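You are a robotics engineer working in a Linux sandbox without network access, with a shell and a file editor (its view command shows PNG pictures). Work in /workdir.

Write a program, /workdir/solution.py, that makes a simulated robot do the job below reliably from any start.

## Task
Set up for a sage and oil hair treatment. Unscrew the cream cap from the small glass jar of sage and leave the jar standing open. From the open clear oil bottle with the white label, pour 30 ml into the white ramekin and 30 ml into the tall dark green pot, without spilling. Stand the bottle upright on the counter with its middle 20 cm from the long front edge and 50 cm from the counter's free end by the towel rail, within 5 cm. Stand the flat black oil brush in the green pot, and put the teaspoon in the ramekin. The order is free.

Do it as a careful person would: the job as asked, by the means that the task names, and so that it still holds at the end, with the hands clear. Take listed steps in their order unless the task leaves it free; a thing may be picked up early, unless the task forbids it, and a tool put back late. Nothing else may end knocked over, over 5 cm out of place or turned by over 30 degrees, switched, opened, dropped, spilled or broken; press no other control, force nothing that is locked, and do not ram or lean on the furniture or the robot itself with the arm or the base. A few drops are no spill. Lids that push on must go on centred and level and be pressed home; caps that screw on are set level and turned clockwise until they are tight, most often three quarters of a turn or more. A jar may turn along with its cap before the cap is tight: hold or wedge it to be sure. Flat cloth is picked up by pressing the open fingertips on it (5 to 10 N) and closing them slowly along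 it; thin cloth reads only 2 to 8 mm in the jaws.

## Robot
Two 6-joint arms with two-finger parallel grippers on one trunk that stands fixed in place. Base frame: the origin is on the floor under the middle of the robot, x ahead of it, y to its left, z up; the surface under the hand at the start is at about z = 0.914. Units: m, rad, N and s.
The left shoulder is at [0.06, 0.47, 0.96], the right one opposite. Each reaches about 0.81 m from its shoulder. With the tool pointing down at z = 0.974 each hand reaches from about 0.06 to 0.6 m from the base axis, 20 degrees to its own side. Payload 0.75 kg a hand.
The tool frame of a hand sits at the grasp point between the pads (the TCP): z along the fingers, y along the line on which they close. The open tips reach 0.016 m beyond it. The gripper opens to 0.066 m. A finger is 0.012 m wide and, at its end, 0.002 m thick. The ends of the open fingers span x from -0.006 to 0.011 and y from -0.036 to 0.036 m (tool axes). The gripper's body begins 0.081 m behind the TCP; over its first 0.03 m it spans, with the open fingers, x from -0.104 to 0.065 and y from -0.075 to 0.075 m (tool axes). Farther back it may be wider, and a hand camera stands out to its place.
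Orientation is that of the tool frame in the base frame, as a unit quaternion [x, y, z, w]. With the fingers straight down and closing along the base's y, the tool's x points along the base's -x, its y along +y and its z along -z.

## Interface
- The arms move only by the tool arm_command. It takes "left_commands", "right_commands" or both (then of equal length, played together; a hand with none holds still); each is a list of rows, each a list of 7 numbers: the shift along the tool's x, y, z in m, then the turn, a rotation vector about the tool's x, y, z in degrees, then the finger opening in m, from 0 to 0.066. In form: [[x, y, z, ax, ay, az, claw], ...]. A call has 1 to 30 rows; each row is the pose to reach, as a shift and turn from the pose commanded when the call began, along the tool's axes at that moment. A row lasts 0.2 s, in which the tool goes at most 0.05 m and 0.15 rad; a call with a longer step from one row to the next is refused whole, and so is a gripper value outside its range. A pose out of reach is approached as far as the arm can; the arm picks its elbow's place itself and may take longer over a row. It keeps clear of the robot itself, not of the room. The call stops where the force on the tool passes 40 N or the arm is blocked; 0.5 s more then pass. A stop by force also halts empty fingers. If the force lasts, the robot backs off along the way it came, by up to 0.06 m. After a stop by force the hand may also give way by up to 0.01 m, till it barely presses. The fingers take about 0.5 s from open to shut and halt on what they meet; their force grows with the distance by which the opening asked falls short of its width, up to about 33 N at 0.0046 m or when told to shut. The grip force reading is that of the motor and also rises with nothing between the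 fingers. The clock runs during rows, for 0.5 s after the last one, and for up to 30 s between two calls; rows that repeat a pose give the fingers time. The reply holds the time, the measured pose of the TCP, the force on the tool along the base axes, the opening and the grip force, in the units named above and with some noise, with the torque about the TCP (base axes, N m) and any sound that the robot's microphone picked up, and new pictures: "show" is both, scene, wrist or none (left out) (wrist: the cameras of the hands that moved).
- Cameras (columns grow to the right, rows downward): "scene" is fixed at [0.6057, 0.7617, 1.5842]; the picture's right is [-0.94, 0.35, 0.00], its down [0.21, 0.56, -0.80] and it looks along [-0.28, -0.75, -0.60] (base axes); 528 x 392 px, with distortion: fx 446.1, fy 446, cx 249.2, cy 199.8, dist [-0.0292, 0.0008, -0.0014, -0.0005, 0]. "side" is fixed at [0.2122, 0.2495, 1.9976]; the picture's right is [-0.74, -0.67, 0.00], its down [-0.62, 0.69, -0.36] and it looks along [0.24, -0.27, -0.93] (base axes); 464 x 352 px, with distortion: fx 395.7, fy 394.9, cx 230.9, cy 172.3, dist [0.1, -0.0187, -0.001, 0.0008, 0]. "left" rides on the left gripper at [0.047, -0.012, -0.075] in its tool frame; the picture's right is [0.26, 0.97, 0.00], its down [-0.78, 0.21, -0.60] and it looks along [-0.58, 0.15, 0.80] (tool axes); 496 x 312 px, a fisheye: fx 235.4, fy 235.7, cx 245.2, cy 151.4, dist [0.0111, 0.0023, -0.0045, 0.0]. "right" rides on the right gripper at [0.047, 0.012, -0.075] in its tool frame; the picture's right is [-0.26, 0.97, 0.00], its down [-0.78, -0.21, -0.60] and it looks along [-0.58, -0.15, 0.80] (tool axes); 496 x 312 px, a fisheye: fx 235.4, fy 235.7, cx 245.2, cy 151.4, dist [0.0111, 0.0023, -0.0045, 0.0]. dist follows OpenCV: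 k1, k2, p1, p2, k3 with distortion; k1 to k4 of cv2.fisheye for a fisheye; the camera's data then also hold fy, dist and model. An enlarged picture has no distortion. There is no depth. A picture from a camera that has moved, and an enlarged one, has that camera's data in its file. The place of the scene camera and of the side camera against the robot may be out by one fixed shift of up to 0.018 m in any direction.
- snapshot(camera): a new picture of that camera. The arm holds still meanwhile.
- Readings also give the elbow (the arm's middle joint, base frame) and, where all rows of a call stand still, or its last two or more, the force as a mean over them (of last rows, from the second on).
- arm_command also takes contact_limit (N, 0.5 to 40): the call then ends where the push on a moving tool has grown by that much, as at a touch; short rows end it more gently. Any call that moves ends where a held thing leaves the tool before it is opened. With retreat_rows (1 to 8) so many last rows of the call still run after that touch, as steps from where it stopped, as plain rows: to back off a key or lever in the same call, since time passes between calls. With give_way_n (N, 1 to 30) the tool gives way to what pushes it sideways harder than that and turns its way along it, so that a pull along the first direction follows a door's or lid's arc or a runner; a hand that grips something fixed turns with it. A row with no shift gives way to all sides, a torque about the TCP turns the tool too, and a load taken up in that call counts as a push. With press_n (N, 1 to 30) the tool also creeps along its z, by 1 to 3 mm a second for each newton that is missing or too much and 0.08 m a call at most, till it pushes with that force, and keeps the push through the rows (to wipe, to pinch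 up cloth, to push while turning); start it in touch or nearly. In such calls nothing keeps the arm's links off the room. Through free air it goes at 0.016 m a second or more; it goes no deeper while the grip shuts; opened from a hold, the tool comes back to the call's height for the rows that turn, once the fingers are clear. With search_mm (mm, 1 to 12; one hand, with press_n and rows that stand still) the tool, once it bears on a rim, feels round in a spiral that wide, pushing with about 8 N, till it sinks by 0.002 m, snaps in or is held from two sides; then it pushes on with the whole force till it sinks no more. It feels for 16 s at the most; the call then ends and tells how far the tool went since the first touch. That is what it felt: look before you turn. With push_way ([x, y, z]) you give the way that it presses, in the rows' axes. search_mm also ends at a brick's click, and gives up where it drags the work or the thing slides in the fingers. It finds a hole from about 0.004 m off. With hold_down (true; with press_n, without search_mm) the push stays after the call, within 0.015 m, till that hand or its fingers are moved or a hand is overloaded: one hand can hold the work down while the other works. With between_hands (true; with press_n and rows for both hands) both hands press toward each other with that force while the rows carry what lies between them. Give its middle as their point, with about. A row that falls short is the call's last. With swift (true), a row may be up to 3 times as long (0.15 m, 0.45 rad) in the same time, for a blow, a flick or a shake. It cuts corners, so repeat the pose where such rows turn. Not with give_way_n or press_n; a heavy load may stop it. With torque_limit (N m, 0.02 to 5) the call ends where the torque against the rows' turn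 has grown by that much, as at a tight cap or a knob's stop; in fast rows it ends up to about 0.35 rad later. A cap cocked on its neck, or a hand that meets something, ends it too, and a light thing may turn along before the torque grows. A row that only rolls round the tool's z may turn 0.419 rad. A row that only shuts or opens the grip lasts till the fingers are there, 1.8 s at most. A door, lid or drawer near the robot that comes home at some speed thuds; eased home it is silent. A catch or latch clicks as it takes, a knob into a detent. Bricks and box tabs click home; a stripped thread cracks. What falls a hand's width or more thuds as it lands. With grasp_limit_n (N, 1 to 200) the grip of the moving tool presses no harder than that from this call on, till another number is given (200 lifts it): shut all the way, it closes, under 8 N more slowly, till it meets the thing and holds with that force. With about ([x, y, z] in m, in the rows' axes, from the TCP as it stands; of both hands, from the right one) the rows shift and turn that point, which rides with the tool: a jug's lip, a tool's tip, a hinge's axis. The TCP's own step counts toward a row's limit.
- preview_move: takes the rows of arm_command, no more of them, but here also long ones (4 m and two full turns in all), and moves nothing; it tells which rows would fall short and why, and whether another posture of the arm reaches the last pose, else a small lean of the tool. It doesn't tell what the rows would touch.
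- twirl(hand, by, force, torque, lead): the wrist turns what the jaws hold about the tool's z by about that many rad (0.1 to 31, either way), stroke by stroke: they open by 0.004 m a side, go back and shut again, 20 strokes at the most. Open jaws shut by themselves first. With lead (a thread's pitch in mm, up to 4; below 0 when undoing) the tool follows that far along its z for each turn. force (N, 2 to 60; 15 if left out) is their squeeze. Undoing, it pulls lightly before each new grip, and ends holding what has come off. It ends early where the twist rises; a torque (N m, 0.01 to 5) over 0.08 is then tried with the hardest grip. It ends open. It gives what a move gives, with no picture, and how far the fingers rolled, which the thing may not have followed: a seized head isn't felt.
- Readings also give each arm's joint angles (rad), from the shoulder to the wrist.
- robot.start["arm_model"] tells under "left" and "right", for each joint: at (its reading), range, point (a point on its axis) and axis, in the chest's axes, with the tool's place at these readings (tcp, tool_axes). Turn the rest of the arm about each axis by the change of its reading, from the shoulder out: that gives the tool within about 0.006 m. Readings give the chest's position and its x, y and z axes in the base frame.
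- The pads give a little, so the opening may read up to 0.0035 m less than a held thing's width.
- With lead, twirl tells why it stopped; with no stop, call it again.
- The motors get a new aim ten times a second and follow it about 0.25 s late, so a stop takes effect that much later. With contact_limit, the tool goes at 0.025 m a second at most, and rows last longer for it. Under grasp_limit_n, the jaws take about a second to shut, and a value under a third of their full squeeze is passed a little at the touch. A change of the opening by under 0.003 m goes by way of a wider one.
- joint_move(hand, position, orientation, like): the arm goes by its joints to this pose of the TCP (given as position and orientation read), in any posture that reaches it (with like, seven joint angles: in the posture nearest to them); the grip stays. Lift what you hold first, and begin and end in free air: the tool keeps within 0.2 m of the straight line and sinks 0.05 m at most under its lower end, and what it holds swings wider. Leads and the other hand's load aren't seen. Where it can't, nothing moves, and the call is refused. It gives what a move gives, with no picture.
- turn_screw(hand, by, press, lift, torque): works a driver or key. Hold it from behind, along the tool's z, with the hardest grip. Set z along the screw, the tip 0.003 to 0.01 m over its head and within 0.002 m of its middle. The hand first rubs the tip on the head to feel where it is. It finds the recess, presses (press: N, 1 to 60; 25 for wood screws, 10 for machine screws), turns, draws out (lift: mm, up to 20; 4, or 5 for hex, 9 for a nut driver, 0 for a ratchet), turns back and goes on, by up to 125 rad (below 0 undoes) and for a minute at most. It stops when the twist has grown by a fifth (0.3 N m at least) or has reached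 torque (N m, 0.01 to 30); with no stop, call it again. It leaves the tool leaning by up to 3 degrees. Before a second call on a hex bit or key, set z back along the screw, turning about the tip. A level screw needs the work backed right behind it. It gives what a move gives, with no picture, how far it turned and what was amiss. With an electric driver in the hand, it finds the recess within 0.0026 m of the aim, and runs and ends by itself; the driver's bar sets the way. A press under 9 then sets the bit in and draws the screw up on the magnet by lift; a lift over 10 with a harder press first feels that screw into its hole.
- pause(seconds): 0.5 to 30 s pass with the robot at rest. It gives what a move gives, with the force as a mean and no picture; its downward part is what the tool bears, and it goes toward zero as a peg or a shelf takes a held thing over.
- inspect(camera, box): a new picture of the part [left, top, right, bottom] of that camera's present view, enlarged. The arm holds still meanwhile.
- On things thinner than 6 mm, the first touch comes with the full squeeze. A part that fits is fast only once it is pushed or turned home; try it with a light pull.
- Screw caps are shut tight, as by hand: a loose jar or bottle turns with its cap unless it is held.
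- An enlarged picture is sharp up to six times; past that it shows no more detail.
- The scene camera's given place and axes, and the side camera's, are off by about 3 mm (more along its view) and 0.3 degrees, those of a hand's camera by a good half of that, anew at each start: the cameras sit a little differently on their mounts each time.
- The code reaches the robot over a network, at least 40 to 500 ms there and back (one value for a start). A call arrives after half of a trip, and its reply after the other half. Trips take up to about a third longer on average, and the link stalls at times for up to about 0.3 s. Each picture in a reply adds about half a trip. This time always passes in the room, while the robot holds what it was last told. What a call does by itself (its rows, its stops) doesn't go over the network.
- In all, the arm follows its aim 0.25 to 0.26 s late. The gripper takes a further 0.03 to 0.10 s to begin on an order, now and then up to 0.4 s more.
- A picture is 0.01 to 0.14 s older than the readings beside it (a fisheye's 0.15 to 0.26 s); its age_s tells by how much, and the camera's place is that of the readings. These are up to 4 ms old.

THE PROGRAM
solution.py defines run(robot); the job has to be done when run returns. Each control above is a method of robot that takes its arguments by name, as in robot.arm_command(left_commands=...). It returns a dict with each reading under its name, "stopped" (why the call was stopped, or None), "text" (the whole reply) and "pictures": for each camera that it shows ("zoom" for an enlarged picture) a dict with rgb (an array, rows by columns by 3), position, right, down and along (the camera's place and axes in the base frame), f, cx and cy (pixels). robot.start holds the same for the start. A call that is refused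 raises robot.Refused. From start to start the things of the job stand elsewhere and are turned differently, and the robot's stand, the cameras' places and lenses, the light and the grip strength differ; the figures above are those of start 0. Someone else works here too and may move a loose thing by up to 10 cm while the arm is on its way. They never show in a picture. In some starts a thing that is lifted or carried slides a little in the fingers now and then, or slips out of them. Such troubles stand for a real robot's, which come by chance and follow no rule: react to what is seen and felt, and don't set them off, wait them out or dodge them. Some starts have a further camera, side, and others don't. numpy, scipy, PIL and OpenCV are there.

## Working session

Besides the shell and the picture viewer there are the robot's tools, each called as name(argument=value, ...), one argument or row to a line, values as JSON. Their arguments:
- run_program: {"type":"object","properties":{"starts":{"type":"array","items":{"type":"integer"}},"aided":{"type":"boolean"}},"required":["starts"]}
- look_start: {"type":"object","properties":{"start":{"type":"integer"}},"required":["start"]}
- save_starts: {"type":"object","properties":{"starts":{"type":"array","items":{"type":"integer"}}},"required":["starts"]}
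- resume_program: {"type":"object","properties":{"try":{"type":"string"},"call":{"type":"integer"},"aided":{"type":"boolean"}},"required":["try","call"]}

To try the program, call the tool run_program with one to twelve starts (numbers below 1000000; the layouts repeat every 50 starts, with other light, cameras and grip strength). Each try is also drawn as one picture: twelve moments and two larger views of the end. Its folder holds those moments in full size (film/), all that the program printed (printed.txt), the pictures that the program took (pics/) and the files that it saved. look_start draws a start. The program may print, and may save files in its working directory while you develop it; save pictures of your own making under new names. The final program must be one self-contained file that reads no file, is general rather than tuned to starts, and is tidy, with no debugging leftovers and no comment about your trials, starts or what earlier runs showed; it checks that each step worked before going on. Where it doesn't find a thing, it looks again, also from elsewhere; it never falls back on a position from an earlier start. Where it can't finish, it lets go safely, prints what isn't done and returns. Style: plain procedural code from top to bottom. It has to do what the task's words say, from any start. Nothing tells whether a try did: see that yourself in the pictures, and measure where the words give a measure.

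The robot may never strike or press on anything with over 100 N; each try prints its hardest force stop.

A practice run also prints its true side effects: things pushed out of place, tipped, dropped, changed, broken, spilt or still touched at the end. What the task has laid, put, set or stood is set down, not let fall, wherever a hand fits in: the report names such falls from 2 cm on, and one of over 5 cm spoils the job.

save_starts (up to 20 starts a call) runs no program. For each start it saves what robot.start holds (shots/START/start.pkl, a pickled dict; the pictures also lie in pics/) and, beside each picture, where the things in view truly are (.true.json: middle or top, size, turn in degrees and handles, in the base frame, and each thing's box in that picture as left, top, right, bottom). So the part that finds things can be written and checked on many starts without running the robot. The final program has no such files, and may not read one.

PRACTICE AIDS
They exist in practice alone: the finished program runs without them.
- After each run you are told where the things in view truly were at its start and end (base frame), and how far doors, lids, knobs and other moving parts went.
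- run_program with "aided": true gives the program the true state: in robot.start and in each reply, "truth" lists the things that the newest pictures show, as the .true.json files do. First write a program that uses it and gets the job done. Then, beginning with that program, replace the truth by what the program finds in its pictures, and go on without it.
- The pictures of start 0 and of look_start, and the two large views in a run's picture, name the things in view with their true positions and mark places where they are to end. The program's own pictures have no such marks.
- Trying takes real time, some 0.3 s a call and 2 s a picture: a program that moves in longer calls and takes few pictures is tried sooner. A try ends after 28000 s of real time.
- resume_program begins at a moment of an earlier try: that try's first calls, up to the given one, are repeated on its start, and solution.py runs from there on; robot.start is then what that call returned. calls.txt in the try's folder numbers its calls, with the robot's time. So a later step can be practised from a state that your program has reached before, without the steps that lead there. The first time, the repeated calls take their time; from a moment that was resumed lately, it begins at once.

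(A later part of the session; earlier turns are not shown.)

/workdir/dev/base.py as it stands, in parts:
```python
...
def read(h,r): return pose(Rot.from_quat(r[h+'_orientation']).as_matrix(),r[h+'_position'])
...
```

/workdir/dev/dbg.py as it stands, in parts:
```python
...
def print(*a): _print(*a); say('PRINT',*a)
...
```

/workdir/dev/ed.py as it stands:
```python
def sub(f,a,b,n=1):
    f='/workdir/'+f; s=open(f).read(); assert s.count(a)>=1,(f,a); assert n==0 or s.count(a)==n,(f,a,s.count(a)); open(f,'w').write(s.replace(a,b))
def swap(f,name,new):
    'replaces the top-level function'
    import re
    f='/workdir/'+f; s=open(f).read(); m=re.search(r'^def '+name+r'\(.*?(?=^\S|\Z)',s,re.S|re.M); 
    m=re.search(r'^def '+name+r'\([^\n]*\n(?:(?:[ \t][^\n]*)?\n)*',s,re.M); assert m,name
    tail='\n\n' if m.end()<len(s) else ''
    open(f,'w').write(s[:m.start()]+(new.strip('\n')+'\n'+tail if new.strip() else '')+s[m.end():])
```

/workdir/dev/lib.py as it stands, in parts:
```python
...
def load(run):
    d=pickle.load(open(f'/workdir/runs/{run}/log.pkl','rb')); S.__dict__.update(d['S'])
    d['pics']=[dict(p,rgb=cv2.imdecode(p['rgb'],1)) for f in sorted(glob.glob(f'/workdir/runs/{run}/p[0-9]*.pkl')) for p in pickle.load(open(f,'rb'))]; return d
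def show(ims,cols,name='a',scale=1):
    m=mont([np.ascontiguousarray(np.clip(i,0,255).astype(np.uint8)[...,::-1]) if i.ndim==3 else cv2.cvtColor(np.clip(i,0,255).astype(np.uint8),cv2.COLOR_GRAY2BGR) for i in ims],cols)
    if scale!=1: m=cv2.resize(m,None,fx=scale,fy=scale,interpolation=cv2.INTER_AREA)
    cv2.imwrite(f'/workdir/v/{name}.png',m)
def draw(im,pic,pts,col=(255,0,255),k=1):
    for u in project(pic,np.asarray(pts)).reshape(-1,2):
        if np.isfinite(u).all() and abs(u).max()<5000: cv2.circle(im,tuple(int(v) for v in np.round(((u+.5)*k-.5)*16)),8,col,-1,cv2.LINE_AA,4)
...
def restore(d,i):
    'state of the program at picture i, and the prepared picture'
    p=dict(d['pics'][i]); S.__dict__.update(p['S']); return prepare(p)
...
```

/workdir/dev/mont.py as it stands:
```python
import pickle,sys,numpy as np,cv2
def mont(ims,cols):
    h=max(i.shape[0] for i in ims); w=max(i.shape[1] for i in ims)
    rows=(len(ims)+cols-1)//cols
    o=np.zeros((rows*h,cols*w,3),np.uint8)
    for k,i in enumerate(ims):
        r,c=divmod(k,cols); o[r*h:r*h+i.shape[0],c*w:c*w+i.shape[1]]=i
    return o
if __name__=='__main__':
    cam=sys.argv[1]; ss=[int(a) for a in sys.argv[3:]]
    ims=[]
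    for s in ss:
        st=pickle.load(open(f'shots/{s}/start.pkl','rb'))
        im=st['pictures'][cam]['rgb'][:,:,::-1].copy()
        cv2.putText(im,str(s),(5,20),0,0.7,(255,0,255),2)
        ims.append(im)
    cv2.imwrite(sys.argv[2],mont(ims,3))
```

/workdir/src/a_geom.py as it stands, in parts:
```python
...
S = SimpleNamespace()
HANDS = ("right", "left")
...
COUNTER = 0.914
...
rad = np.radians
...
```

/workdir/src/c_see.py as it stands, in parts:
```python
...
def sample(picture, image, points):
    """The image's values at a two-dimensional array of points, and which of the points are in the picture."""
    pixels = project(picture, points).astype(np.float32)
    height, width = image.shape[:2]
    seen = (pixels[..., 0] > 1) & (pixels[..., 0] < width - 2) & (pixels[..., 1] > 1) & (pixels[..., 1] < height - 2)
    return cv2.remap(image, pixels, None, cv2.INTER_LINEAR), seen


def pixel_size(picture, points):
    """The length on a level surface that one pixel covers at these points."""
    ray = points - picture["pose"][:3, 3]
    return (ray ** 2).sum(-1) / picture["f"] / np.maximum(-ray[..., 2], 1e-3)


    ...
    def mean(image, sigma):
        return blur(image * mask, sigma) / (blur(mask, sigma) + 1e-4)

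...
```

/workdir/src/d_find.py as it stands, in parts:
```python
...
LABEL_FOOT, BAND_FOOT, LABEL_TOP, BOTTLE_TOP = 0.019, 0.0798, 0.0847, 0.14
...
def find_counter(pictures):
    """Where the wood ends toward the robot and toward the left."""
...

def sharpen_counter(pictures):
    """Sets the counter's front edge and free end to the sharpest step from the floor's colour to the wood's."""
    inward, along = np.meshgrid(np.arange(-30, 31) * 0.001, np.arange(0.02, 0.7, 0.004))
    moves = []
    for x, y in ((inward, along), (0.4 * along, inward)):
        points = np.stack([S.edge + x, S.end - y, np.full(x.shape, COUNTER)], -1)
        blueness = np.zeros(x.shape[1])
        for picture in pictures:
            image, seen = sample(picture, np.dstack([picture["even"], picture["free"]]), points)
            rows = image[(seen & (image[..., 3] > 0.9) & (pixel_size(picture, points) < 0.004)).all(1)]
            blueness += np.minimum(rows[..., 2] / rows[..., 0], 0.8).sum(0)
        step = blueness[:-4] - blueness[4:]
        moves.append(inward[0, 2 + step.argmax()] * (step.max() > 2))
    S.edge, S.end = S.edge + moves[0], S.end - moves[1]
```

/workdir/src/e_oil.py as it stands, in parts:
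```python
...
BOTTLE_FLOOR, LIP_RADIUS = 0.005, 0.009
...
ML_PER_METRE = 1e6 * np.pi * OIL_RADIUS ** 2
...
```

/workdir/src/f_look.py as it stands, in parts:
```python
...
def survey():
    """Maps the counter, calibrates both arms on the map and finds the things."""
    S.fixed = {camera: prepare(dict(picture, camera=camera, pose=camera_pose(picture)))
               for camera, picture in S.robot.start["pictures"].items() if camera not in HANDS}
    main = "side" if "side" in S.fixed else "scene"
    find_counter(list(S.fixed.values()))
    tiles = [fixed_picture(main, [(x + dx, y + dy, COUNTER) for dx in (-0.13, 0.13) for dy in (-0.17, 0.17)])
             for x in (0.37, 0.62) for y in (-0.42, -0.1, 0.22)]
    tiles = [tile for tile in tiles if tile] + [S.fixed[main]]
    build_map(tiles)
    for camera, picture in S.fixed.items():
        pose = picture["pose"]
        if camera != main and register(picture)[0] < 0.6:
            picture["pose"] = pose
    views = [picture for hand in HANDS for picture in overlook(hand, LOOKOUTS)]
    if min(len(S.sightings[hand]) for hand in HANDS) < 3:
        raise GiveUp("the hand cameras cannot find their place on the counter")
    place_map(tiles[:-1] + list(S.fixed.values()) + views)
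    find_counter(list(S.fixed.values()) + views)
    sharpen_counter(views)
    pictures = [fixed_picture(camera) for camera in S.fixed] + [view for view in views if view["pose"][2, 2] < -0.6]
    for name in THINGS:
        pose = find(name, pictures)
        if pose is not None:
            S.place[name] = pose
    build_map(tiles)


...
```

```bash
cd /workdir; for n in 1 2 4 5 6 8 9 10 11 12 14 15; do echo "== $n $(grep -E 'rough' runs/011_start$n/trace.txt | cut -d']' -f2-)"; grep -E 'survey|Trace|Error|GiveUp' runs/011_start$n/trace.txt | cut -d']' -f2- | sed -E "s/ yaw-?[0-9]+ tilt0\/0//g; s/true//g; s/array//g; s/'//g" | cut -c1-230; done
```

```text
== 1  rough edge 0.0245 -0.0035 ['scene', 'side']
 survey 0.275 0.329 [ 0.025 -0.002] [pot [-2, 3, 0], ramekin [-2, 2, 0], jar [0, 0, 0], bottle [0, 0, 0], brush [-4, 3, 0], spoon [0, 1, 0]] [([ 0.7, -0.2,  0.2, -1.5, -0.9, -0.4]), ([ 0.5, -0.3,  0.2, -0.3,  1.4,  1.7])]
== 2  rough edge 0.0285 -0.0075 ['scene', 'side']
 survey 0.261 0.275 [ 0.011 -0.005] [pot [4, 3, 0], ramekin [1, -1, 0], jar [-1, -1, 0], bottle [5, -2, 0], brush [2, 0, 0], spoon [1, 0, 0]] [([-0.4,  0. ,  0.2,  0.4,  1.3,  0.6]), ([-0.9, -0.3,  0.8,  2.2, -2.2, -1.7])]
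== 4  rough edge 0.0345 -0.0055 ['scene', 'side']
 survey 0.282 0.378 [ 0.032 -0.002] [pot [6, 1, 0], ramekin [6, 0, 0], jar [4, -2, 0], bottle [4, -1, 0], brush [7, 1, 0], spoon [3, 0, 0]] [([-0.1,  0.2,  0.3, -0.4, -1. ,  1.5]), ([-0. ,  0.1, -0.1,  0.4, -1.3,  1.2])]
== 5  rough edge 0.0245 -0.0115 ['scene']
 survey 0.425 0.422 [ 0.025 -0.008] [pot [-2, 1, 0], ramekin [-2, -2, 0], jar [-4, -3, 0], brush [-2, -2, 0], spoon [-3, -2, 0]] [([ 0.3,  0.2, -0.3, -1.1,  1.6,  0.7]), ([ 0.3,  0.2,  0.2, -0.3,  2. ,  1.2])]
== 6  rough edge 0.0205 -0.0115 ['scene', 'side']
 survey 0.296 0.272 [-0.004 -0.008] [pot [1, -3, 0], ramekin [1, -4, 0], jar [-1, -6, 0], bottle [-2, -5, 0], brush [3, -2, 0], spoon [1, -4, 0]] [([-0.8, -0.2,  0.3,  1.1,  1.7, -4.2]), ([ 0.5, -0.2,  0.4, -2.5, -1.8,  0.9])]
== 8  rough edge 0.0045 -0.0035 ['scene']
 survey 0.348 0.277 [-0.002 -0.003] [pot [3, 5, 0], ramekin [2, 0, 0], jar [4, -4, 0], bottle [4, 0, 0], brush [0, 0, 0], spoon [1, -2, 0]] [([ 0.7, -0.4,  0.5, -1.5, -2. , -2.3]), ([ 0.4, -0.7,  0.1, -0.2,  0.6,  0.1])]
== 9  rough edge 0.0225 -0.0075 ['scene', 'side']
 survey 0.323 0.327 [ 0.023 -0.004] [pot [-1, 2, 0], ramekin [-5, 2, 0], jar [-3, 0, 0], bottle [-6, -1, 0], brush [-7, 1, 0], spoon [-6, 0, 0]] [([ 0.3, -0.3,  0.5, -0.5,  0.3,  3.4]), ([ 0.7,  0.4, -0.4, -1.5,  3.4,  3.3])]
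== 10  rough edge 0.0105 -0.0075 ['scene']
 survey 0.294 0.328 [-0.006 -0.003] [pot [-2, 4, 0], ramekin [-3, 3, 0], jar [-2, 3, 0], bottle [-3, 2, 0], brush [-2, 3, 0], spoon [-2, 4, 0]] [([-0.5,  0.2,  0.3,  2.7,  0.7,  0. ]), ([-1.2,  0.1,  0. ,  4. ,  0.2,  0.3])]
== 11  rough edge 0.0145 -0.0015 ['scene']
 survey 0.424 0.329 [ 0.024 -0.002] [pot [1, 7, 0], ramekin [-4, 3, 0], jar [-2, 2, 0], bottle [-3, 4, 0], brush [-4, 4, 0], spoon [-2, 3, 0]] [([ 0.7, -0.1,  0.4, -1. , -1.1,  0.4]), ([ 0.6,  0.1,  0. , -0.2,  3.7,  2.4])]
== 12  rough edge 0.0285 -0.0075 ['scene']
 survey 0.3 0.325 [ 0.001 -0.006] [pot [5, 1, 0], ramekin [2, -1, 0], jar [1, -3, 0], bottle [2, -1, 0], brush [2, -1, 0], spoon [2, -2, 0]] [([ 0.5,  0.1, -0.1, -2.4,  0.5,  0.1]), ([-1.1,  0.2,  0.2,  3.1, -1. , -1.9])]
== 14  rough edge 0.0105 -0.0055 ['scene', 'side']
 survey 0.347 0.326 [-0.003 -0.005] [pot [1, -5, 0], ramekin [0, -1, 0], jar [0, -2, 0], bottle [1, -3, 0], brush [0, 0, 0], spoon [0, 0, 0]] [([ 1.1,  0.5, -0. , -3.5,  0.8,  2.7]), ([-0.2,  0.2,  0.1,  0.7, -0.1, -2. ])]
== 15  rough edge 0.0265 -0.0075 ['scene', 'side']
 survey 0.274 0.275 [ 0.024 -0.005] [pot [0, 2, 0], ramekin [-2, -3, 0], jar [-3, -5, 0], bottle [-1, -5, 0], brush [0, -1, 0], spoon [-3, -2, 0]] [([-0.1,  0.1, -0.1, -0.7,  1.9,  4.2]), ([-0.4,  0.1,  0.5,  1.2,  1.1, -3.7])]
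```

```bash
cd /workdir && cat > /tmp/ce.py <<'E'
exec(open('/workdir/dev/lib.py').read())
ims=[]
for n in (4,9):
    d=load(f'011_start{n}'); e=d['pics'][-1]['truth']['counter front']['top']; edge,end=e[0]-.135,e[1]+.78
    hp=[p for p in d['pics'] if p['camera'] in HANDS]
    for p in (hp[0],hp[3],hp[4],hp[6],hp[7],hp[10]):
        im=p['rgb'].copy(); draw(im,p,[(edge,y,COUNTER) for y in np.arange(-.6,end,.05)]); ims.append(im)
show(ims,3)
E
OMP_NUM_THREADS=1 python3 /tmp/ce.py
```

```text
(no output)
```

View /workdir/v/a.png

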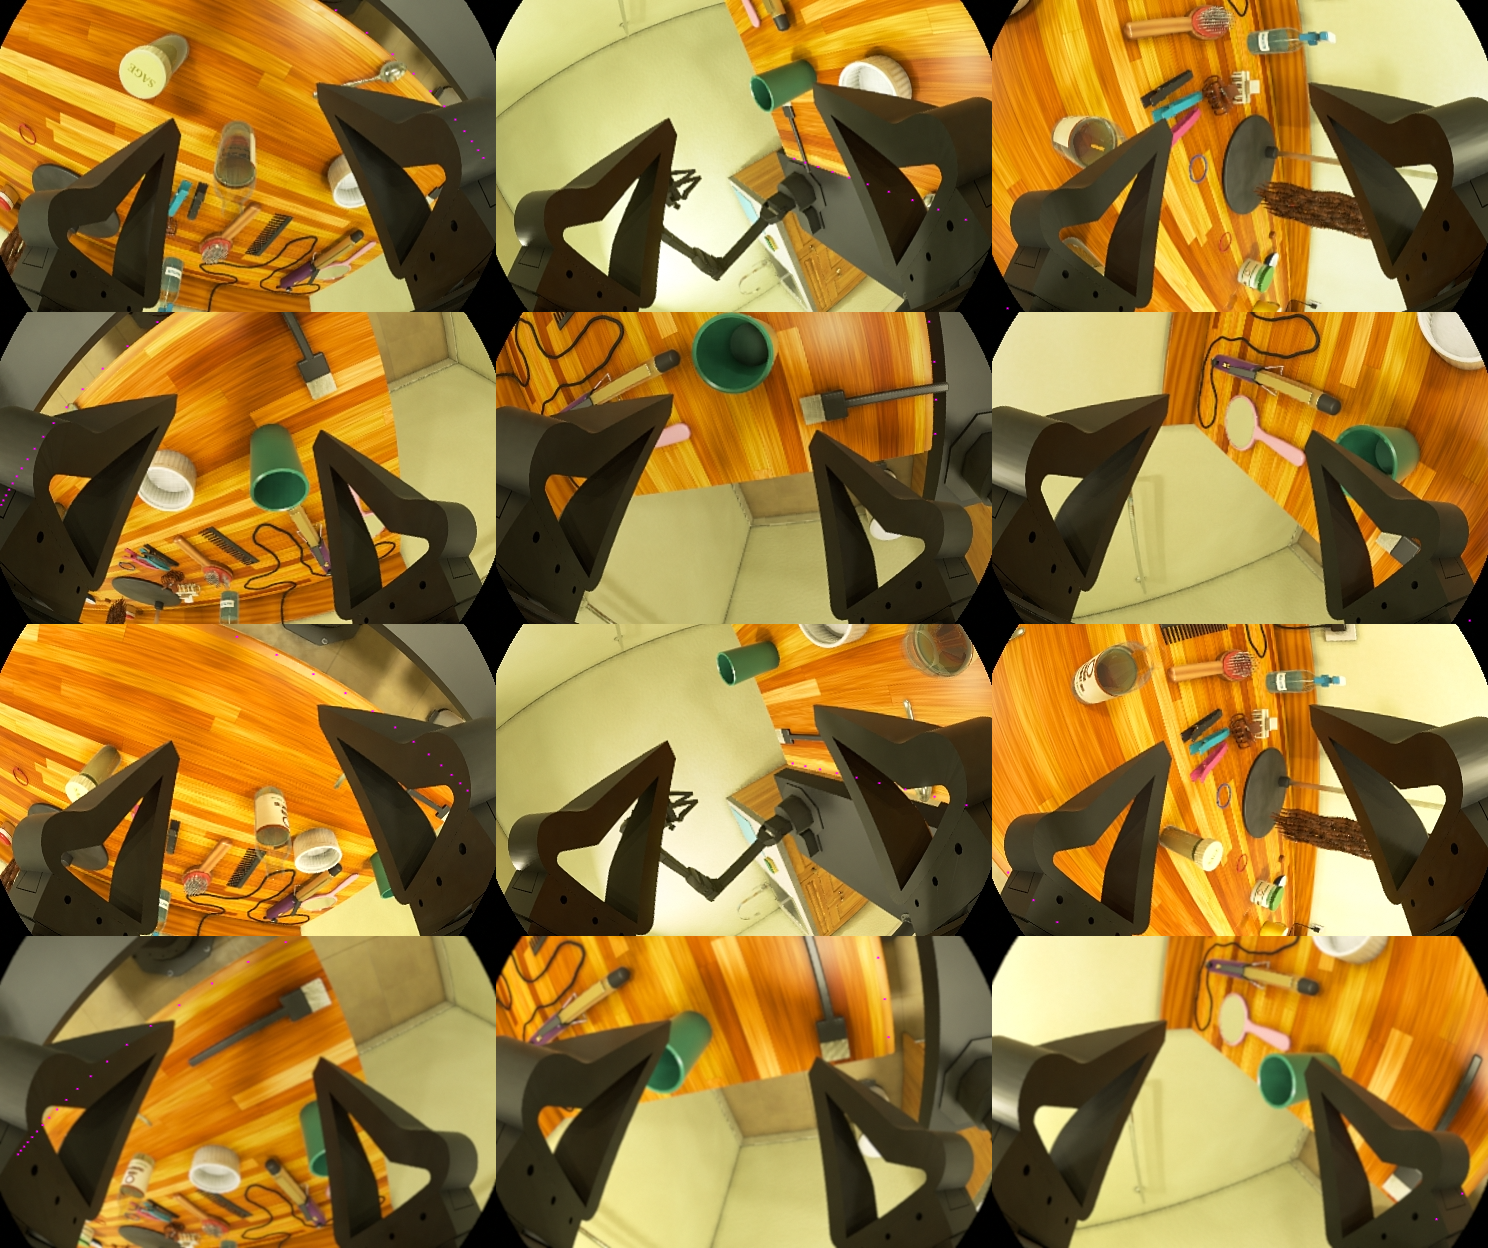

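```bash
cd /workdir && cat > /tmp/ce.py <<'E'
exec(open('/workdir/dev/lib.py').read())
ims=[]
for n in (4,9,5,11):
    d=load(f'011_start{n}'); e=d['pics'][-1]['truth']['counter front']['top']; edge,end=e[0]-.135,e[1]+.78
    hp=[p for p in d['pics'] if p['camera'] in HANDS]
    x,y=np.meshgrid(np.arange(-50,70)*.001,np.arange(-20,800)*.001)
    pts=np.stack([edge+x,end-y,np.full(x.shape,COUNTER)],-1)
    row=[]
    for p in hp+list(S.fixed.values()):
        im,seen=sample(p,p['rgb'],pts); im[~seen]=0
        if (seen&(pixel_size(p,pts)<.008))[:,40:60].mean()>.08: im[::20,50]=(255,0,255); row.append(im)
    ims.append(cv2.resize(np.hstack(row),None,fx=1,fy=.4,interpolation=cv2.INTER_AREA))
show(ims,1)
E
OMP_NUM_THREADS=1 python3 /tmp/ce.py
```

```text
(no output)
```

View /workdir/v/a.png

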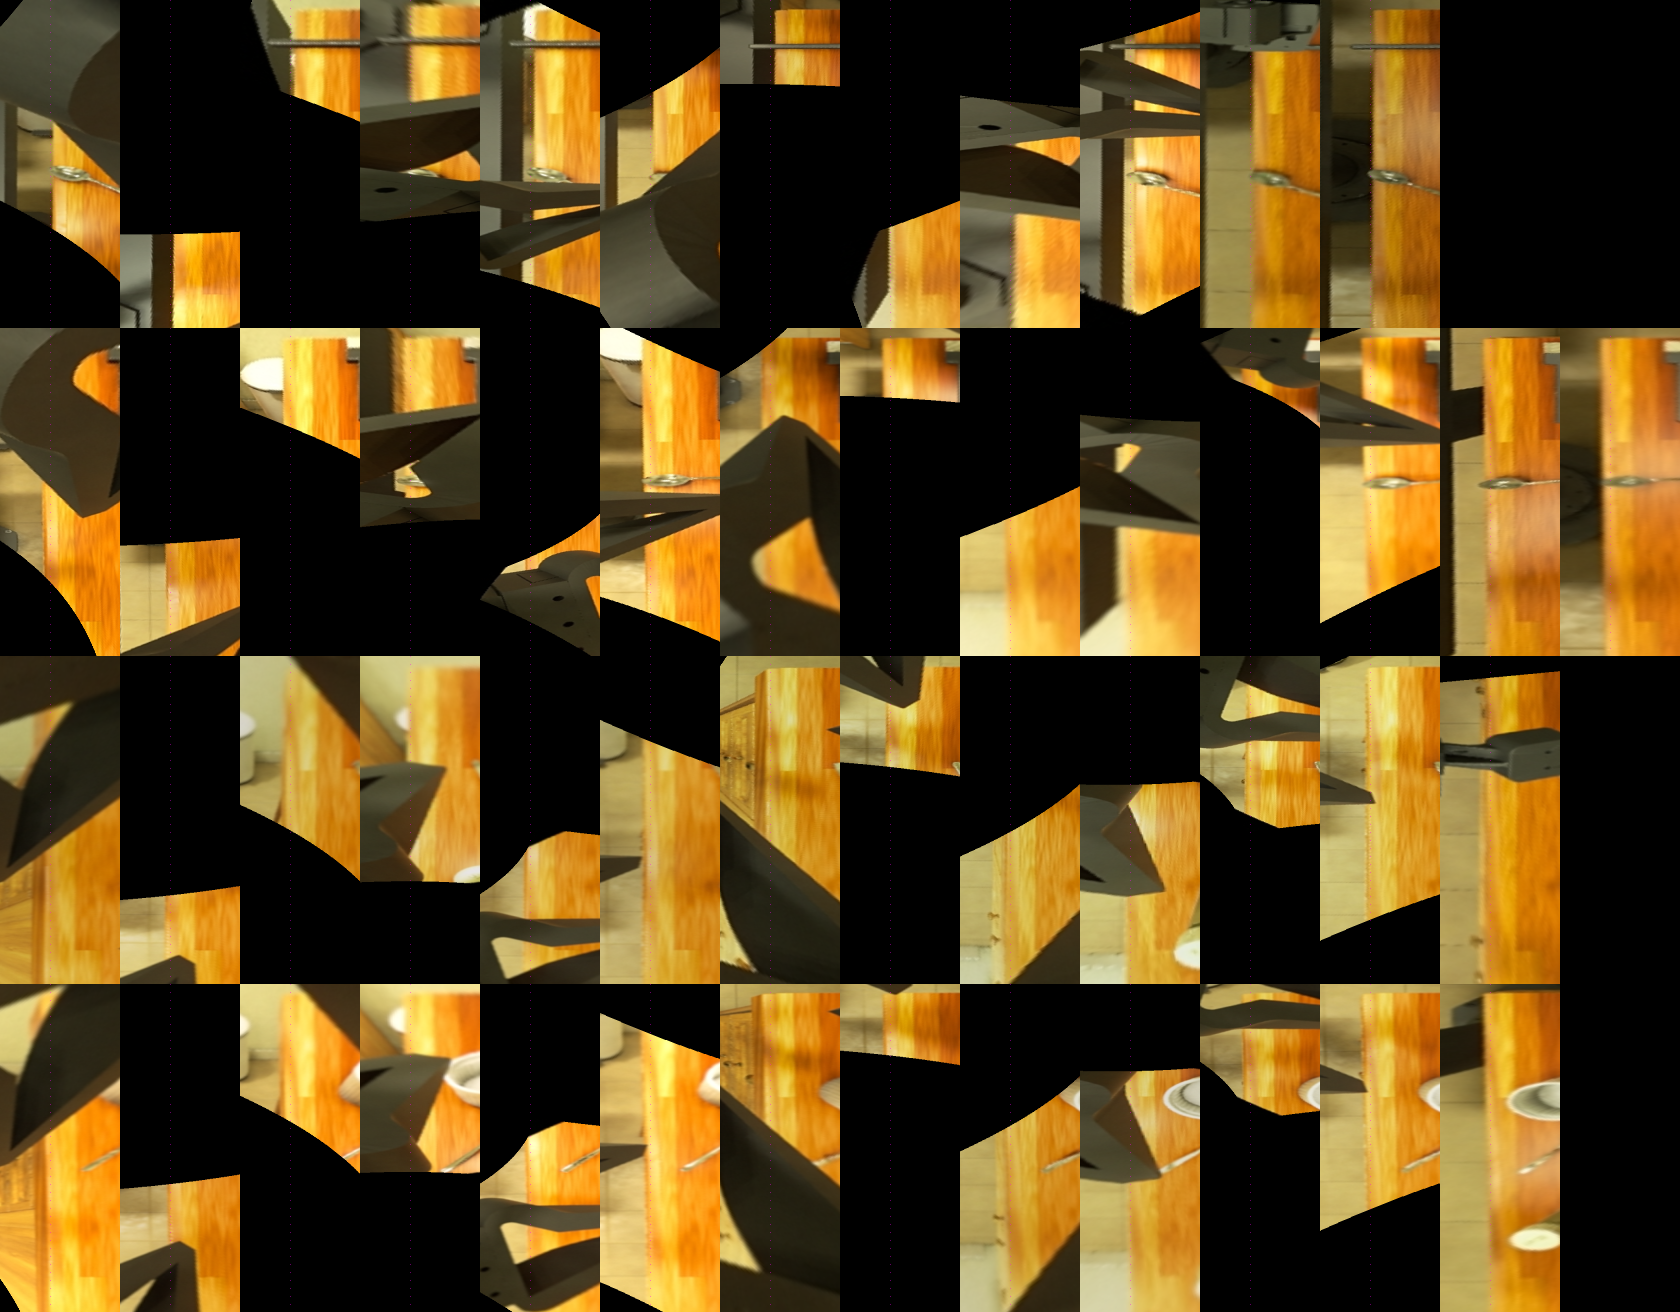

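```bash
cd /workdir && cat > /tmp/ce.py <<'E'
exec(open('/workdir/dev/lib.py').read())
np.set_printoptions(precision=2,linewidth=220)
D=[]
for n in (1,2,4,5,6,8,9,10,11,12,14,15):
    d=load(f'011_start{n}'); e=d['pics'][-1]['truth']['counter front']['top']; edge,end=e[0]-.135,e[1]+.78
    fixed=S.fixed; err=S.error
    hp=[]
    for i,p in enumerate(d['pics']):
        if p['camera'] in HANDS or i>15: hp.append(restore(d,i))
    D.append((n,edge,end,[{k:p[k] for k in p if k not in('S','truth')} for p in hp]))
pickle.dump(D,open('/tmp/edge.pkl','wb'))
E
OMP_NUM_THREADS=1 python3 /tmp/ce.py; cat > /tmp/ce2.py <<'E'
exec(open('/workdir/dev/lib.py').read())
np.set_printoptions(precision=2,linewidth=220)
inward,along=np.meshgrid(np.arange(-50,51)*.001,np.arange(.02,.8,.004))
for n,edge,end,pics in pickle.load(open('/tmp/edge.pkl','rb')):
  for x,y in ((inward,along),(.4*along,inward)):
    pts=np.stack([edge+x,end-y,np.full(x.shape,COUNTER)],-1); st=[]
    for p in pics:
        lg=np.log(p['even']+.05)
        im,seen=sample(p,np.dstack([lg[...,0]-lg[...,1],lg[...,0]-lg[...,2],p['free']]),pts)
        v=np.where((seen&(im[...,2]>.9)&(pixel_size(p,pts)<.005))[...,None],im[...,:2],np.nan)
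        st.append(v[:,6:]-v[:,:-6])
    st=np.concatenate(st); out=[]
    for f in (st[...,0],st[...,1],np.minimum(3*st[...,0],st[...,1])):
        m=np.nanpercentile(f,40,axis=0); k=m.argmax(); o=m.copy(); o[max(k-8,0):k+9]=0; out.append(f'{k+3-50:4d} {m[k]:.2f} 2nd {o.argmax()+3-50:4d} {o.max():.2f}')
    print(n,np.isfinite(st[:,47,0]).sum(),' | '.join(out),end='  ||  ')
  print()
E
OMP_NUM_THREADS=1 python3 /tmp/ce2.py
```

```text
1 902   27 0.11 2nd   -8 0.08 |   -8 0.27 2nd   10 0.25 |   -8 0.23 2nd   26 0.09  ||  1 997    0 0.16 2nd    9 0.01 |    4 0.62 2nd   -5 0.10 |    0 0.47 2nd    9 0.02  ||  
2 821   29 0.11 2nd   -3 0.07 |   13 0.36 2nd   -3 0.23 |   -4 0.19 2nd   30 0.14  ||  2 1289    4 0.16 2nd   13 0.01 |    7 0.77 2nd   -2 0.09 |    4 0.48 2nd   13 0.01  ||  
4 896   32 0.12 2nd   -1 0.08 |   -1 0.25 2nd   14 0.23 |   -1 0.20 2nd   33 0.16  ||  4 616    3 0.21 2nd   -6 0.00 |    4 1.07 2nd   13 0.02 |    3 0.64 2nd   12 0.01  ||  
5 1045   26 0.14 2nd   -7 0.08 |   26 0.42 2nd   -7 0.24 |   26 0.39 2nd   -7 0.22  ||  5 654    7 0.11 2nd   -2 0.01 |    9 0.50 2nd    0 0.04 |    7 0.32 2nd   -2 0.01  ||  
6 890   -3 0.12 2nd   28 0.10 |   -3 0.33 2nd   12 0.30 |   -3 0.31 2nd   28 0.05  ||  6 1125    7 0.15 2nd   -2 0.00 |    9 0.55 2nd    0 0.03 |    7 0.41 2nd   -1 0.00  ||  
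8 788   30 0.12 2nd   -2 0.12 |   14 0.42 2nd   -1 0.36 |   -2 0.30 2nd   31 0.10  ||  8 910    1 0.16 2nd   -8 0.01 |    4 0.72 2nd   -5 0.10 |    2 0.48 2nd   -7 0.02  ||  
9 1033   24 0.11 2nd   -7 0.06 |    7 0.20 2nd   -7 0.16 |   -7 0.13 2nd   23 0.13  ||  9 890    2 0.19 2nd   11 0.01 |    5 0.73 2nd   -4 0.06 |    3 0.52 2nd   -6 0.01  ||  
10 772   -5 0.15 2nd   25 0.12 |   10 0.44 2nd   -5 0.39 |   -5 0.36 2nd   26 0.05  ||  10 902    2 0.17 2nd   -7 0.00 |    5 0.70 2nd   -4 0.06 |    2 0.50 2nd   -6 0.00  ||  
11 1039   25 0.14 2nd   -8 0.04 |   25 0.35 2nd   -8 0.11 |   26 0.34 2nd   -9 0.09  ||  11 788   -1 0.12 2nd    8 0.01 |    3 0.41 2nd   -6 0.06 |   -1 0.34 2nd    8 0.03  ||  
12 796   29 0.12 2nd   -2 0.10 |   13 0.31 2nd   -1 0.30 |   -2 0.27 2nd   31 0.11  ||  12 855    5 0.16 2nd   -4 0.00 |    9 0.65 2nd    0 0.12 |    6 0.45 2nd   -3 0.01  ||  
14 1048   28 0.14 2nd   -3 0.09 |   13 0.35 2nd   -3 0.23 |   -3 0.21 2nd   28 0.16  ||  14 900    3 0.18 2nd   12 0.01 |    5 0.81 2nd   14 0.04 |    3 0.54 2nd   12 0.03  ||  
15 836   25 0.12 2nd   -9 0.05 |   25 0.25 2nd   -8 0.21 |   25 0.24 2nd   -9 0.15  ||  15 995    4 0.15 2nd   -5 0.00 |    8 0.58 2nd   -1 0.07 |    6 0.41 2nd   -3 0.01  ||  
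```

```bash
cd /workdir && cat > /tmp/ce2.py <<'E'
exec(open('/workdir/dev/lib.py').read())
np.set_printoptions(precision=2,linewidth=220)
inward,along=np.meshgrid(np.arange(-70,51)*.001,np.arange(.02,.8,.004))
for n,edge,end,pics in pickle.load(open('/tmp/edge.pkl','rb')):
  for x,y in ((inward,along),):
    pts=np.stack([edge+x,end-y,np.full(x.shape,COUNTER)],-1); st=[]
    for p in pics:
        if p['pose'][0,3]<edge+.02: continue
        lg=np.log(p['even']+.05)
        im,seen=sample(p,np.dstack([lg[...,0]-lg[...,1],lg[...,0]-lg[...,2],p['free']]),pts)
        v=np.where((seen&(im[...,2]>.9)&(pixel_size(p,pts)<.005))[...,None],im[...,:2],np.nan)
        st.append(v[:,6:]-v[:,:-6])
    st=np.concatenate(st); out=[]
    m=np.nanpercentile(st[...,0],40,axis=0)
    k=(m>.25*m.max()).argmax(); k+=m[k:k+8].argmax()
    print(n,np.isfinite(st[:,67,0]).sum(),k+3-70,(m[::3]*100).round().astype(int))
E
OMP_NUM_THREADS=1 python3 /tmp/ce2.py
```

```text
1 902 -8 [ 0  0  0  0  0  0  0  0  0  0  0  0  1  1  1  1  0  1  2  6  7 -2 -3  0  0 -3 -2 -1  1  1  5 11  7  2  0  0  0 -1  0]
2 626 -2 [ 0  0  0  0  0  0  0  0  1  1  1  0  0  0  0  0  0  0  0  0  3  7  8  2  1  0  1 -2 -1  0  2  7 12  6  2  1  1  0 -1]
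4 896 -1 [ 0  0  0  0  0  0  0  0  0  0  0  0  0  0  0  0  0  0  0  0  1  3  8  5  0  1 -1 -2 -3 -1  0  1  6 12  9  2  0  1  0]
5 90 -4 [ 0  0  0  0  0  0  0  0 -1  0  0  0  0  0 -1 -1 -1 -1  0  1  5  8  7  3 -3 -7 -6 -2  0  2  9 13  4  0  1  1 -2 -3 -1]
6 795 -2 [ 0  0  0  0  0  0  0  0  0  0 -1  0  0  0  0  0  0  0  0  1  5 11 11  3  0  0  0  0 -1  0  2  7 10  4  1  1  1 -1 -2]
8 392 -1 [ 0  0  0  0  0  0  0  0  0  0  0  0  0  0  0  0  0  0  0  1  2  7 11  5  1 -1 -2 -2  0  1  1  5 12  9  2  0  1  1 -1]
9 930 -9 [ 0  0  0  0  0 -1  0  0  0  0  0  0  0  0  0  0  0  0  2  4  5  2  0 -1 -3 -2 -1  1  2  6 10  7  2  1  0  0 -1  0  2]
10 674 -5 [-1 -4 -1  0  0  0  0  0  0  0  0  0  0  0  0  0  0  0  0  3 11 14  7  0 -1  0 -1 -1  0  1  8 12  5  1  1  1 -1 -1  0]
11 277 -5 [ 0  0  0  0  0  0  0  0  0  0  0  0  0  0  0  0  0  0  1  3  5  5  4  2 -2 -5 -4  0  1  1  6 10  5  1  0  0  0 -1  0]
12 511 -2 [ 1  0 -1  0 -1 -1 -1 -1  0  0  0  0  0  0  0  0  0  0  0  0  1  5 10  4  0 -3 -2 -3 -2  0  1  6 13  9  2  0  1  0 -1]
14 811 -2 [ 0  0 -1  0  0  0  0  0  0  0  0  0  0  0  0  0  0  0  0  1  4  9  9  3  1 -1 -2 -2  0  1  2  9 12  6  1  0  0 -1 -2]
15 698 -8 [ 0  0  0  0  0  0  0  0  0  0  0  1  0  0  0  0  0  0  2  5  5 -1  0 -1 -1 -2 -2  0  1  4 10 12  4  1  1  0 -1 -1  1]
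```

```bash
cd /workdir && cat > /tmp/e.py <<'E'
exec(open('/workdir/dev/ed.py').read())
swap('src/d_find.py','sharpen_counter','''
def sharpen_counter(pictures):
    """Sets the counter's front edge and free end to the first step toward the wood's red, coming from outside."""
    inward, along = np.meshgrid(np.arange(-65, 31) * 0.001, np.arange(0.02, 0.8, 0.004))
    moves = []
    for side, (x, y) in enumerate(((inward, along), (0.4 * along, inward))):
        points = np.stack([S.edge + x, S.end - y, np.full(x.shape, COUNTER)], -1)
        steps = [np.zeros((1, x.shape[1] - 6))]
        for picture in pictures:
            if (picture["pose"][0, 3] > S.edge, picture["pose"][1, 3] < S.end)[side]:
                image, seen = sample(picture, np.dstack([picture["even"] + 0.05, picture["free"]]), points)
                seen &= (image[..., 3] > 0.9) & (pixel_size(picture, points) < 0.0055)
                red = np.log(np.where(seen, image[..., 0], np.nan) / (image[..., 1] + 1e-6))
                steps.append(red[:, 6:] - red[:, :-6])
        step = np.nanpercentile(np.concatenate(steps), 40, axis=0)
        first = (step > 0.25 * step.max()).argmax()
        moves.append(inward[0, 3 + first + step[first:first + 8].argmax()] * (step.max() > 0.05))
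    S.edge, S.end = S.edge + moves[0], S.end - moves[1]
''')
sub('src/f_look.py','    sharpen_counter(views)\n','    sharpen_counter(list(S.fixed.values()) + views)\n')
E
python3 /tmp/e.py; cat > /tmp/ce3.py <<'E'
exec(open('/workdir/dev/lib.py').read())
for n,edge,end,pics in pickle.load(open('/tmp/edge.pkl','rb')):
    find_counter(pics); a=np.array([S.edge-edge,S.end-end]); o=[]
    for dx in (0,.012,-.02):
        S.edge,S.end=edge+a[0]+dx,end+a[1]+dx
        sharpen_counter(pics); o.append((np.array([S.edge-edge,S.end-end])*1e3).round())
    print(n,a,*o)
E
OMP_NUM_THREADS=1 python3 /tmp/ce3.py
```

```text
1 [ 0.0245 -0.0035] [-9. -1.] [-9. -1.] [-9. -2.]
2 [ 0.0285 -0.0075] [-2. -4.] [-3. -4.] [-2. -5.]
4 [ 0.0345 -0.0055] [-1. -2.] [-1. -2.] [-1. -2.]
5 [ 0.0245 -0.0115] [-4. -8.] [-4. -8.] [-4. -8.]
6 [ 0.0185 -0.0115] [-4. -7.] [-3. -7.] [-4. -7.]
8 [ 0.0045 -0.0035] [-2. -2.] [-2. -2.] [-2. -2.]
9 [ 0.0225 -0.0075] [-8. -4.] [-7. -4.] [-7. -4.]
10 [ 0.0105 -0.0075] [-5. -2.] [-5. -3.] [-5. -2.]
11 [ 0.0145 -0.0015] [-5. -1.] [-5. -1.] [-5. -1.]
12 [ 0.0285 -0.0075] [-2. -6.] [-1. -6.] [-2. -6.]
14 [ 0.0085 -0.0055] [-2. -5.] [-2. -5.] [-2. -4.]
15 [ 0.0265 -0.0075] [-9. -5.] [-9. -6.] [-9. -4.]
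```

```bash
cd /workdir && grep -vE '  reg |   fit ' runs/010_start5/trace.txt | cut -c1-200 | awk '/stand the bottle at its/{f=1} f' | head -70
```

```text
[144 p41 t354] ===== stand the bottle at its place
[151 p42 t366] in_hand left bottle d[-3.7, 2.2, -0.6] r[0.3, 0.2, -0.2] gap 0.0383 true[-4, -1, 6] yaw-4 tilt1/1
[153 p44 t366] look_over []
[153 p44 t366] reach left [[-48, 61, 30, -126, -28, 123], [-48, 62, 33, -118, -25, 113]]
[164 p44 t379]  glide left False [1.5 0.1 6.4]
[165 p44 t381] fingers left 0.066 0.0658 z 0.0476 F [ 4.2 -6.5  3. ]
[172 p45 t399] look_at bottle right d[0.7, 4.2, 0.0] r[0.0, 0.0, -2.6] true[-4, 2, 0] yaw-6 tilt0/0
[172 p45 t399] PRINT While trying to stand the bottle at its place: the right hand has no room or reach.
[173 p45 t401] fingers right 0.066 0.0661 z 0.0765 F [20.   7.6 -2.7]
[177 p47 t408] look_over []
[179 p48 t415] look_at bottle left d[-2.3, -4.6, 0.0] r[0.0, 0.0, 2.3] true[-5, -3, 0] yaw-4 tilt0/0
[179 p48 t415] reach left [[-52, 40, 68, 77, 23, -87], [-49, 57, 40, 55, 25, -62]]
[192 p48 t431]  glide left True [-0.   0.4 -4.6]
[193 p48 t432] fingers left 0 0.0432 z 0.0449 F [ 10.5 -11.8   0.3]
[196 p49 t435] in_hand left bottle d[-1.3, -2.2, 5.4] r[0.1, -0.3, 1.4] gap 0.0432 true[-3, 0, 5] yaw-3 tilt0/0
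[196 p49 t435] PRINT While trying to stand the bottle at its place: the left hand has no room or reach.
[199 p50 t441] in_hand left bottle d[-0.5, -0.3, -0.7] r[0.1, 0.1, -0.3] gap 0.0432 true[-1, -1, 5] yaw-3 tilt1/1
[201 p52 t441] look_over []
[201 p52 t441] reach left [[-64, 46, 57, 72, 62, -96], [-64, 49, 59, 74, 61, -101]]
[207 p52 t450]  glide left False [ 1.  -0.6  7.6]
[208 p52 t451] fingers left 0.066 0.0659 z 0.032 F [-4.9 10.3  3.3]
[212 p54 t459] look_over []
[216 p55 t468] look_at bottle right d[-0.8, -1.0, 0.0] r[0.0, 0.0, -1.0] true[-2, -1, 0] yaw-4 tilt0/0
[216 p55 t468] reach right [[67, 30, 85, -78, 57, 106], [60, 38, 76, -79, 51, 103]]
[223 p55 t478]  glide right True [-0.7 -0.8  0.3]
[224 p55 t479] fingers right 0 0.0435 z 0.0491 F [ 9.4 14.8 -0.7]
[226 p56 t481] in_hand right bottle d[-1.5, 0.3, 1.2] r[0.2, 0.2, 2.0] gap 0.0435 true[-4, -1, 2] yaw-3 tilt1/1
[229 p57 t489] in_hand right bottle d[-2.1, 2.3, -0.3] r[0.6, 0.7, 1.6] gap 0.0431 true[-3, 2, 4] yaw-3 tilt1/2
[231 p59 t489] look_over []
[231 p59 t489] reach right [[23, 51, 48, -109, -54, 95], [23, 52, 50, -106, -53, 90]]
[237 p59 t498]  glide right False [0.5 0.2 7.5]
[238 p59 t500] fingers right 0.066 0.066 z 0.0527 F [0.6 0.6 0.9]
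[243 p61 t510] check_place bottle d[-0.7, 0.2, 0.0] r[0.0, 0.0, 0.0] true[-4, 0, 0] yaw-2 tilt0/0
[243 p61 t510] ===== put the teaspoon in the ramekin
[245 p62 t518] look_at spoon left d[1.8, -2.1, 0.0] r[0.0, 0.0, -0.0] true[-6, -1, 0] yaw1 tilt0/0
[245 p62 t518] reach left [[-38, 33, 53, 0, 91, 38], [-38, 34, 65, 0, 78, 38]]
[252 p62 t528]  glide left True [ 0.9 -0.7  4.1]
[253 p62 t530] fingers left 0 0.0073 z 0.0199 F [10.3 -9.9 19.4]
[256 p63 t533] in_hand left spoon d[-2.3, -3.0, 1.0] r[-0.0, -2.9, -0.2] gap 0.0073 true[-7, -1, 1] yaw-0 tilt3/6
[259 p64 t539] in_hand left spoon d[-1.1, 1.0, -0.4] r[-0.0, -0.7, -0.5] gap 0.0073 true[-4, 4, 0] yaw-4 tilt47/54
[261 p66 t539] check_place ramekin d[-1.7, 2.1, 0.0] r[0.0, 0.0, 0.0] true[-5, 2, 0] yaw83 tilt0/0
[261 p66 t539] reach left [[-41, 33, 59, 41, 54, 74], [-41, 35, 66, 46, 48, 66]]
[270 p66 t551]  glide left True [ 0.6 -0.1  0.8]
[271 p66 t553] fingers left 0.03 0.0303 z 0.0704 F [ 3.2 -4.5  5.8]
[275 p68 t561] ===== unscrew the jar's cap
[277 p69 t565] look_at jar right d[2.4, 0.7, 0.0] r[0.0, 0.0, 0.0] true[-3, 1, 0] yaw63 tilt0/0
[277 p69 t565] reach right [[36, 5, 93, 9, 41, -13], [37, 16, 89, 9, 35, -13]]
[282 p69 t573]  glide right True [0.5 0.4 0.1]
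[283 p69 t575] fingers right 0 0.0434 z 0.0942 F [-0.2 -1.4 -2.1]
[285 p70 t578] in_hand right jar d[-2.3, -3.0, 1.7] r[0.0, 0.0, 0.0] gap 0.0434 true[-5, -1, 2] yaw63 tilt0/1
[287 p71 t580] in_hand right jar d[0.0, -0.0, 0.0] r[0.0, -0.0, 0.0] gap 0.0434 true[-4, -1, 1] yaw63 tilt0/1
[289 p73 t580] look_over []
[289 p73 t580] reach right [[35, 6, 97, 11, 37, -15], [35, 7, 101, 12, 31, -17]]
[298 p73 t593]  glide right True [ 0.2 -0.4  4.6]
[299 p73 t595] fingers right 0.066 0.0661 z 0.0943 F [4.8 3.6 3.9]
[303 p74 t606] look_at jar left d[-7.4, 0.7, 0.0] r[0.0, 0.0, 0.0] true[-11, -1, 0] yaw63 tilt0/0
[303 p74 t606] reach left [[-70, 47, 78, -51, -50, 39], [-66, 59, 53, -58, -40, 51]]
[308 p74 t614]  glide left True [0.2 0.3 0.6]
[309 p74 t616] fingers left 0 0.0379 z 0.0397 F [-13.   21.9   3.8]
[312 p75 t620] look_at jar right d[2.2, -3.1, 0.0] r[0.0, 0.0, 0.0] true[-5, 0, 0] yaw64 tilt0/1
[312 p75 t620] reach right [[37, 32, 45, 1, 102, -23], [37, 30, 56, 1, 93, -23]]
[320 p75 t630]  glide right True [-0.1  1.   0.4]
[321 p75 t631] fingers right 0 0.0444 z 0.104 F [11.9  9.   0.2]
[322 p75 t632] fingers right 0.066 0.0661 z 0.104 F [10.1  7.8  1.2]
[324 p75 t644]  roll right [167.8 167.7] [[455, -160, 1021], [455, -163, 954]] 0.0661
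[327 p75 t648] fingers right 0 0.0444 z 0.101 F [-15.  -11.8  -0.5]
[329 p75 t661]  roll right [-167.8 -167.2] [[455, -161, 1018], [456, -162, 953]] 0.0444
[330 p75 t665]  glide right True [-0.1 -0.6 -4.1]
[331 p75 t666]  glide left True [0.  0.7 1.3]
[332 p75 t668]  glide right True [0.2 0.2 1.1]
```

```bash
cd /workdir && cat > /tmp/fl.py <<'E'
exec(open('/workdir/dev/flow.py').read().split("def head")[0])
def kept(tilt,h0):
    fill=np.clip((((BOTTLE_TOP-z)*np.cos(tilt)+h0)/np.sin(tilt)-LIP_RADIUS)/R,-1,1); return 500*(R**2*(np.arcsin(fill)+fill*np.sqrt(1-fill**2)+np.pi/2)).sum()
def res(x,show=False):
    out=[]
    for j,(key,(L,rows)) in enumerate(D.items()):
        V=(L-5)*ML_PER_METRE/1e3
        for t,p,l in rows:
            W=(l-5)*ML_PER_METRE/1e3; e=max(V-kept(rad(t+x[3+j]),x[1]*1e-3),0); r=np.exp(x[0])*(p+x[2])*e; g=e*r/(1+r); out.append((V-g-W)/(.5+.08*(V-W))*(.5 if 'old' in key else 1))
            if show: print(key,t,p,f'excess {e:.1f} got {V-W:.1f} model {g:.1f}')
            V=W
    return np.r_[out,x[3:]/1.0,(x[2]-1.2)/.5]
r=least_squares(res,np.r_[-3.7,1.7,1.2,np.zeros(len(D))]); print(r.cost,np.exp(r.x[0]),r.x[1:]); res(r.x,True)
E
OMP_NUM_THREADS=1 python3 /tmp/fl.py
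```

```text
4.165009695466195 0.017413013614819863 [ 1.695   1.252  -0.0054 -0.2799  0.3593 -0.1316]
1 81.8 1 excess 9.0 got 2.3 model 2.4
1 81.73 3 excess 6.3 got 2.3 model 2.0
1 81.78 3 excess 4.3 got 1.0 model 1.0
1 81.55 1 excess 1.8 got 0.3 model 0.1
1 83.22 1 excess 13.0 got 4.9 model 4.4
1 85.61 1 excess 25.1 got 11.8 model 12.4
1 85.92 8 excess 15.5 got 11.1 model 11.1
1 85.6 8 excess 2.1 got 0.3 model 0.5
1 86.38 1 excess 7.3 got 2.6 model 1.6
1 86.68 1 excess 6.8 got 0.7 model 1.4
1 87 1 excess 8.5 got 2.3 model 2.1
1 87.16 1 excess 7.3 got 1.6 model 1.6
4 81.86 1 excess 7.2 got 2.0 model 1.6
4 82.16 3 excess 7.3 got 2.3 model 2.6
0old 84.06 6 excess 27.4 got 19.6 model 21.3
0old 84.74 6 excess 12.7 got 10.5 model 7.8
0old 89.26 6 excess 33.8 got 23.2 model 27.4
3old 84.24 6 excess 25.5 got 22.2 model 19.5
3old 87.59 6 excess 27.1 got 21.6 model 20.9
3old 88.36 6 excess 10.9 got 5.6 model 6.3
```

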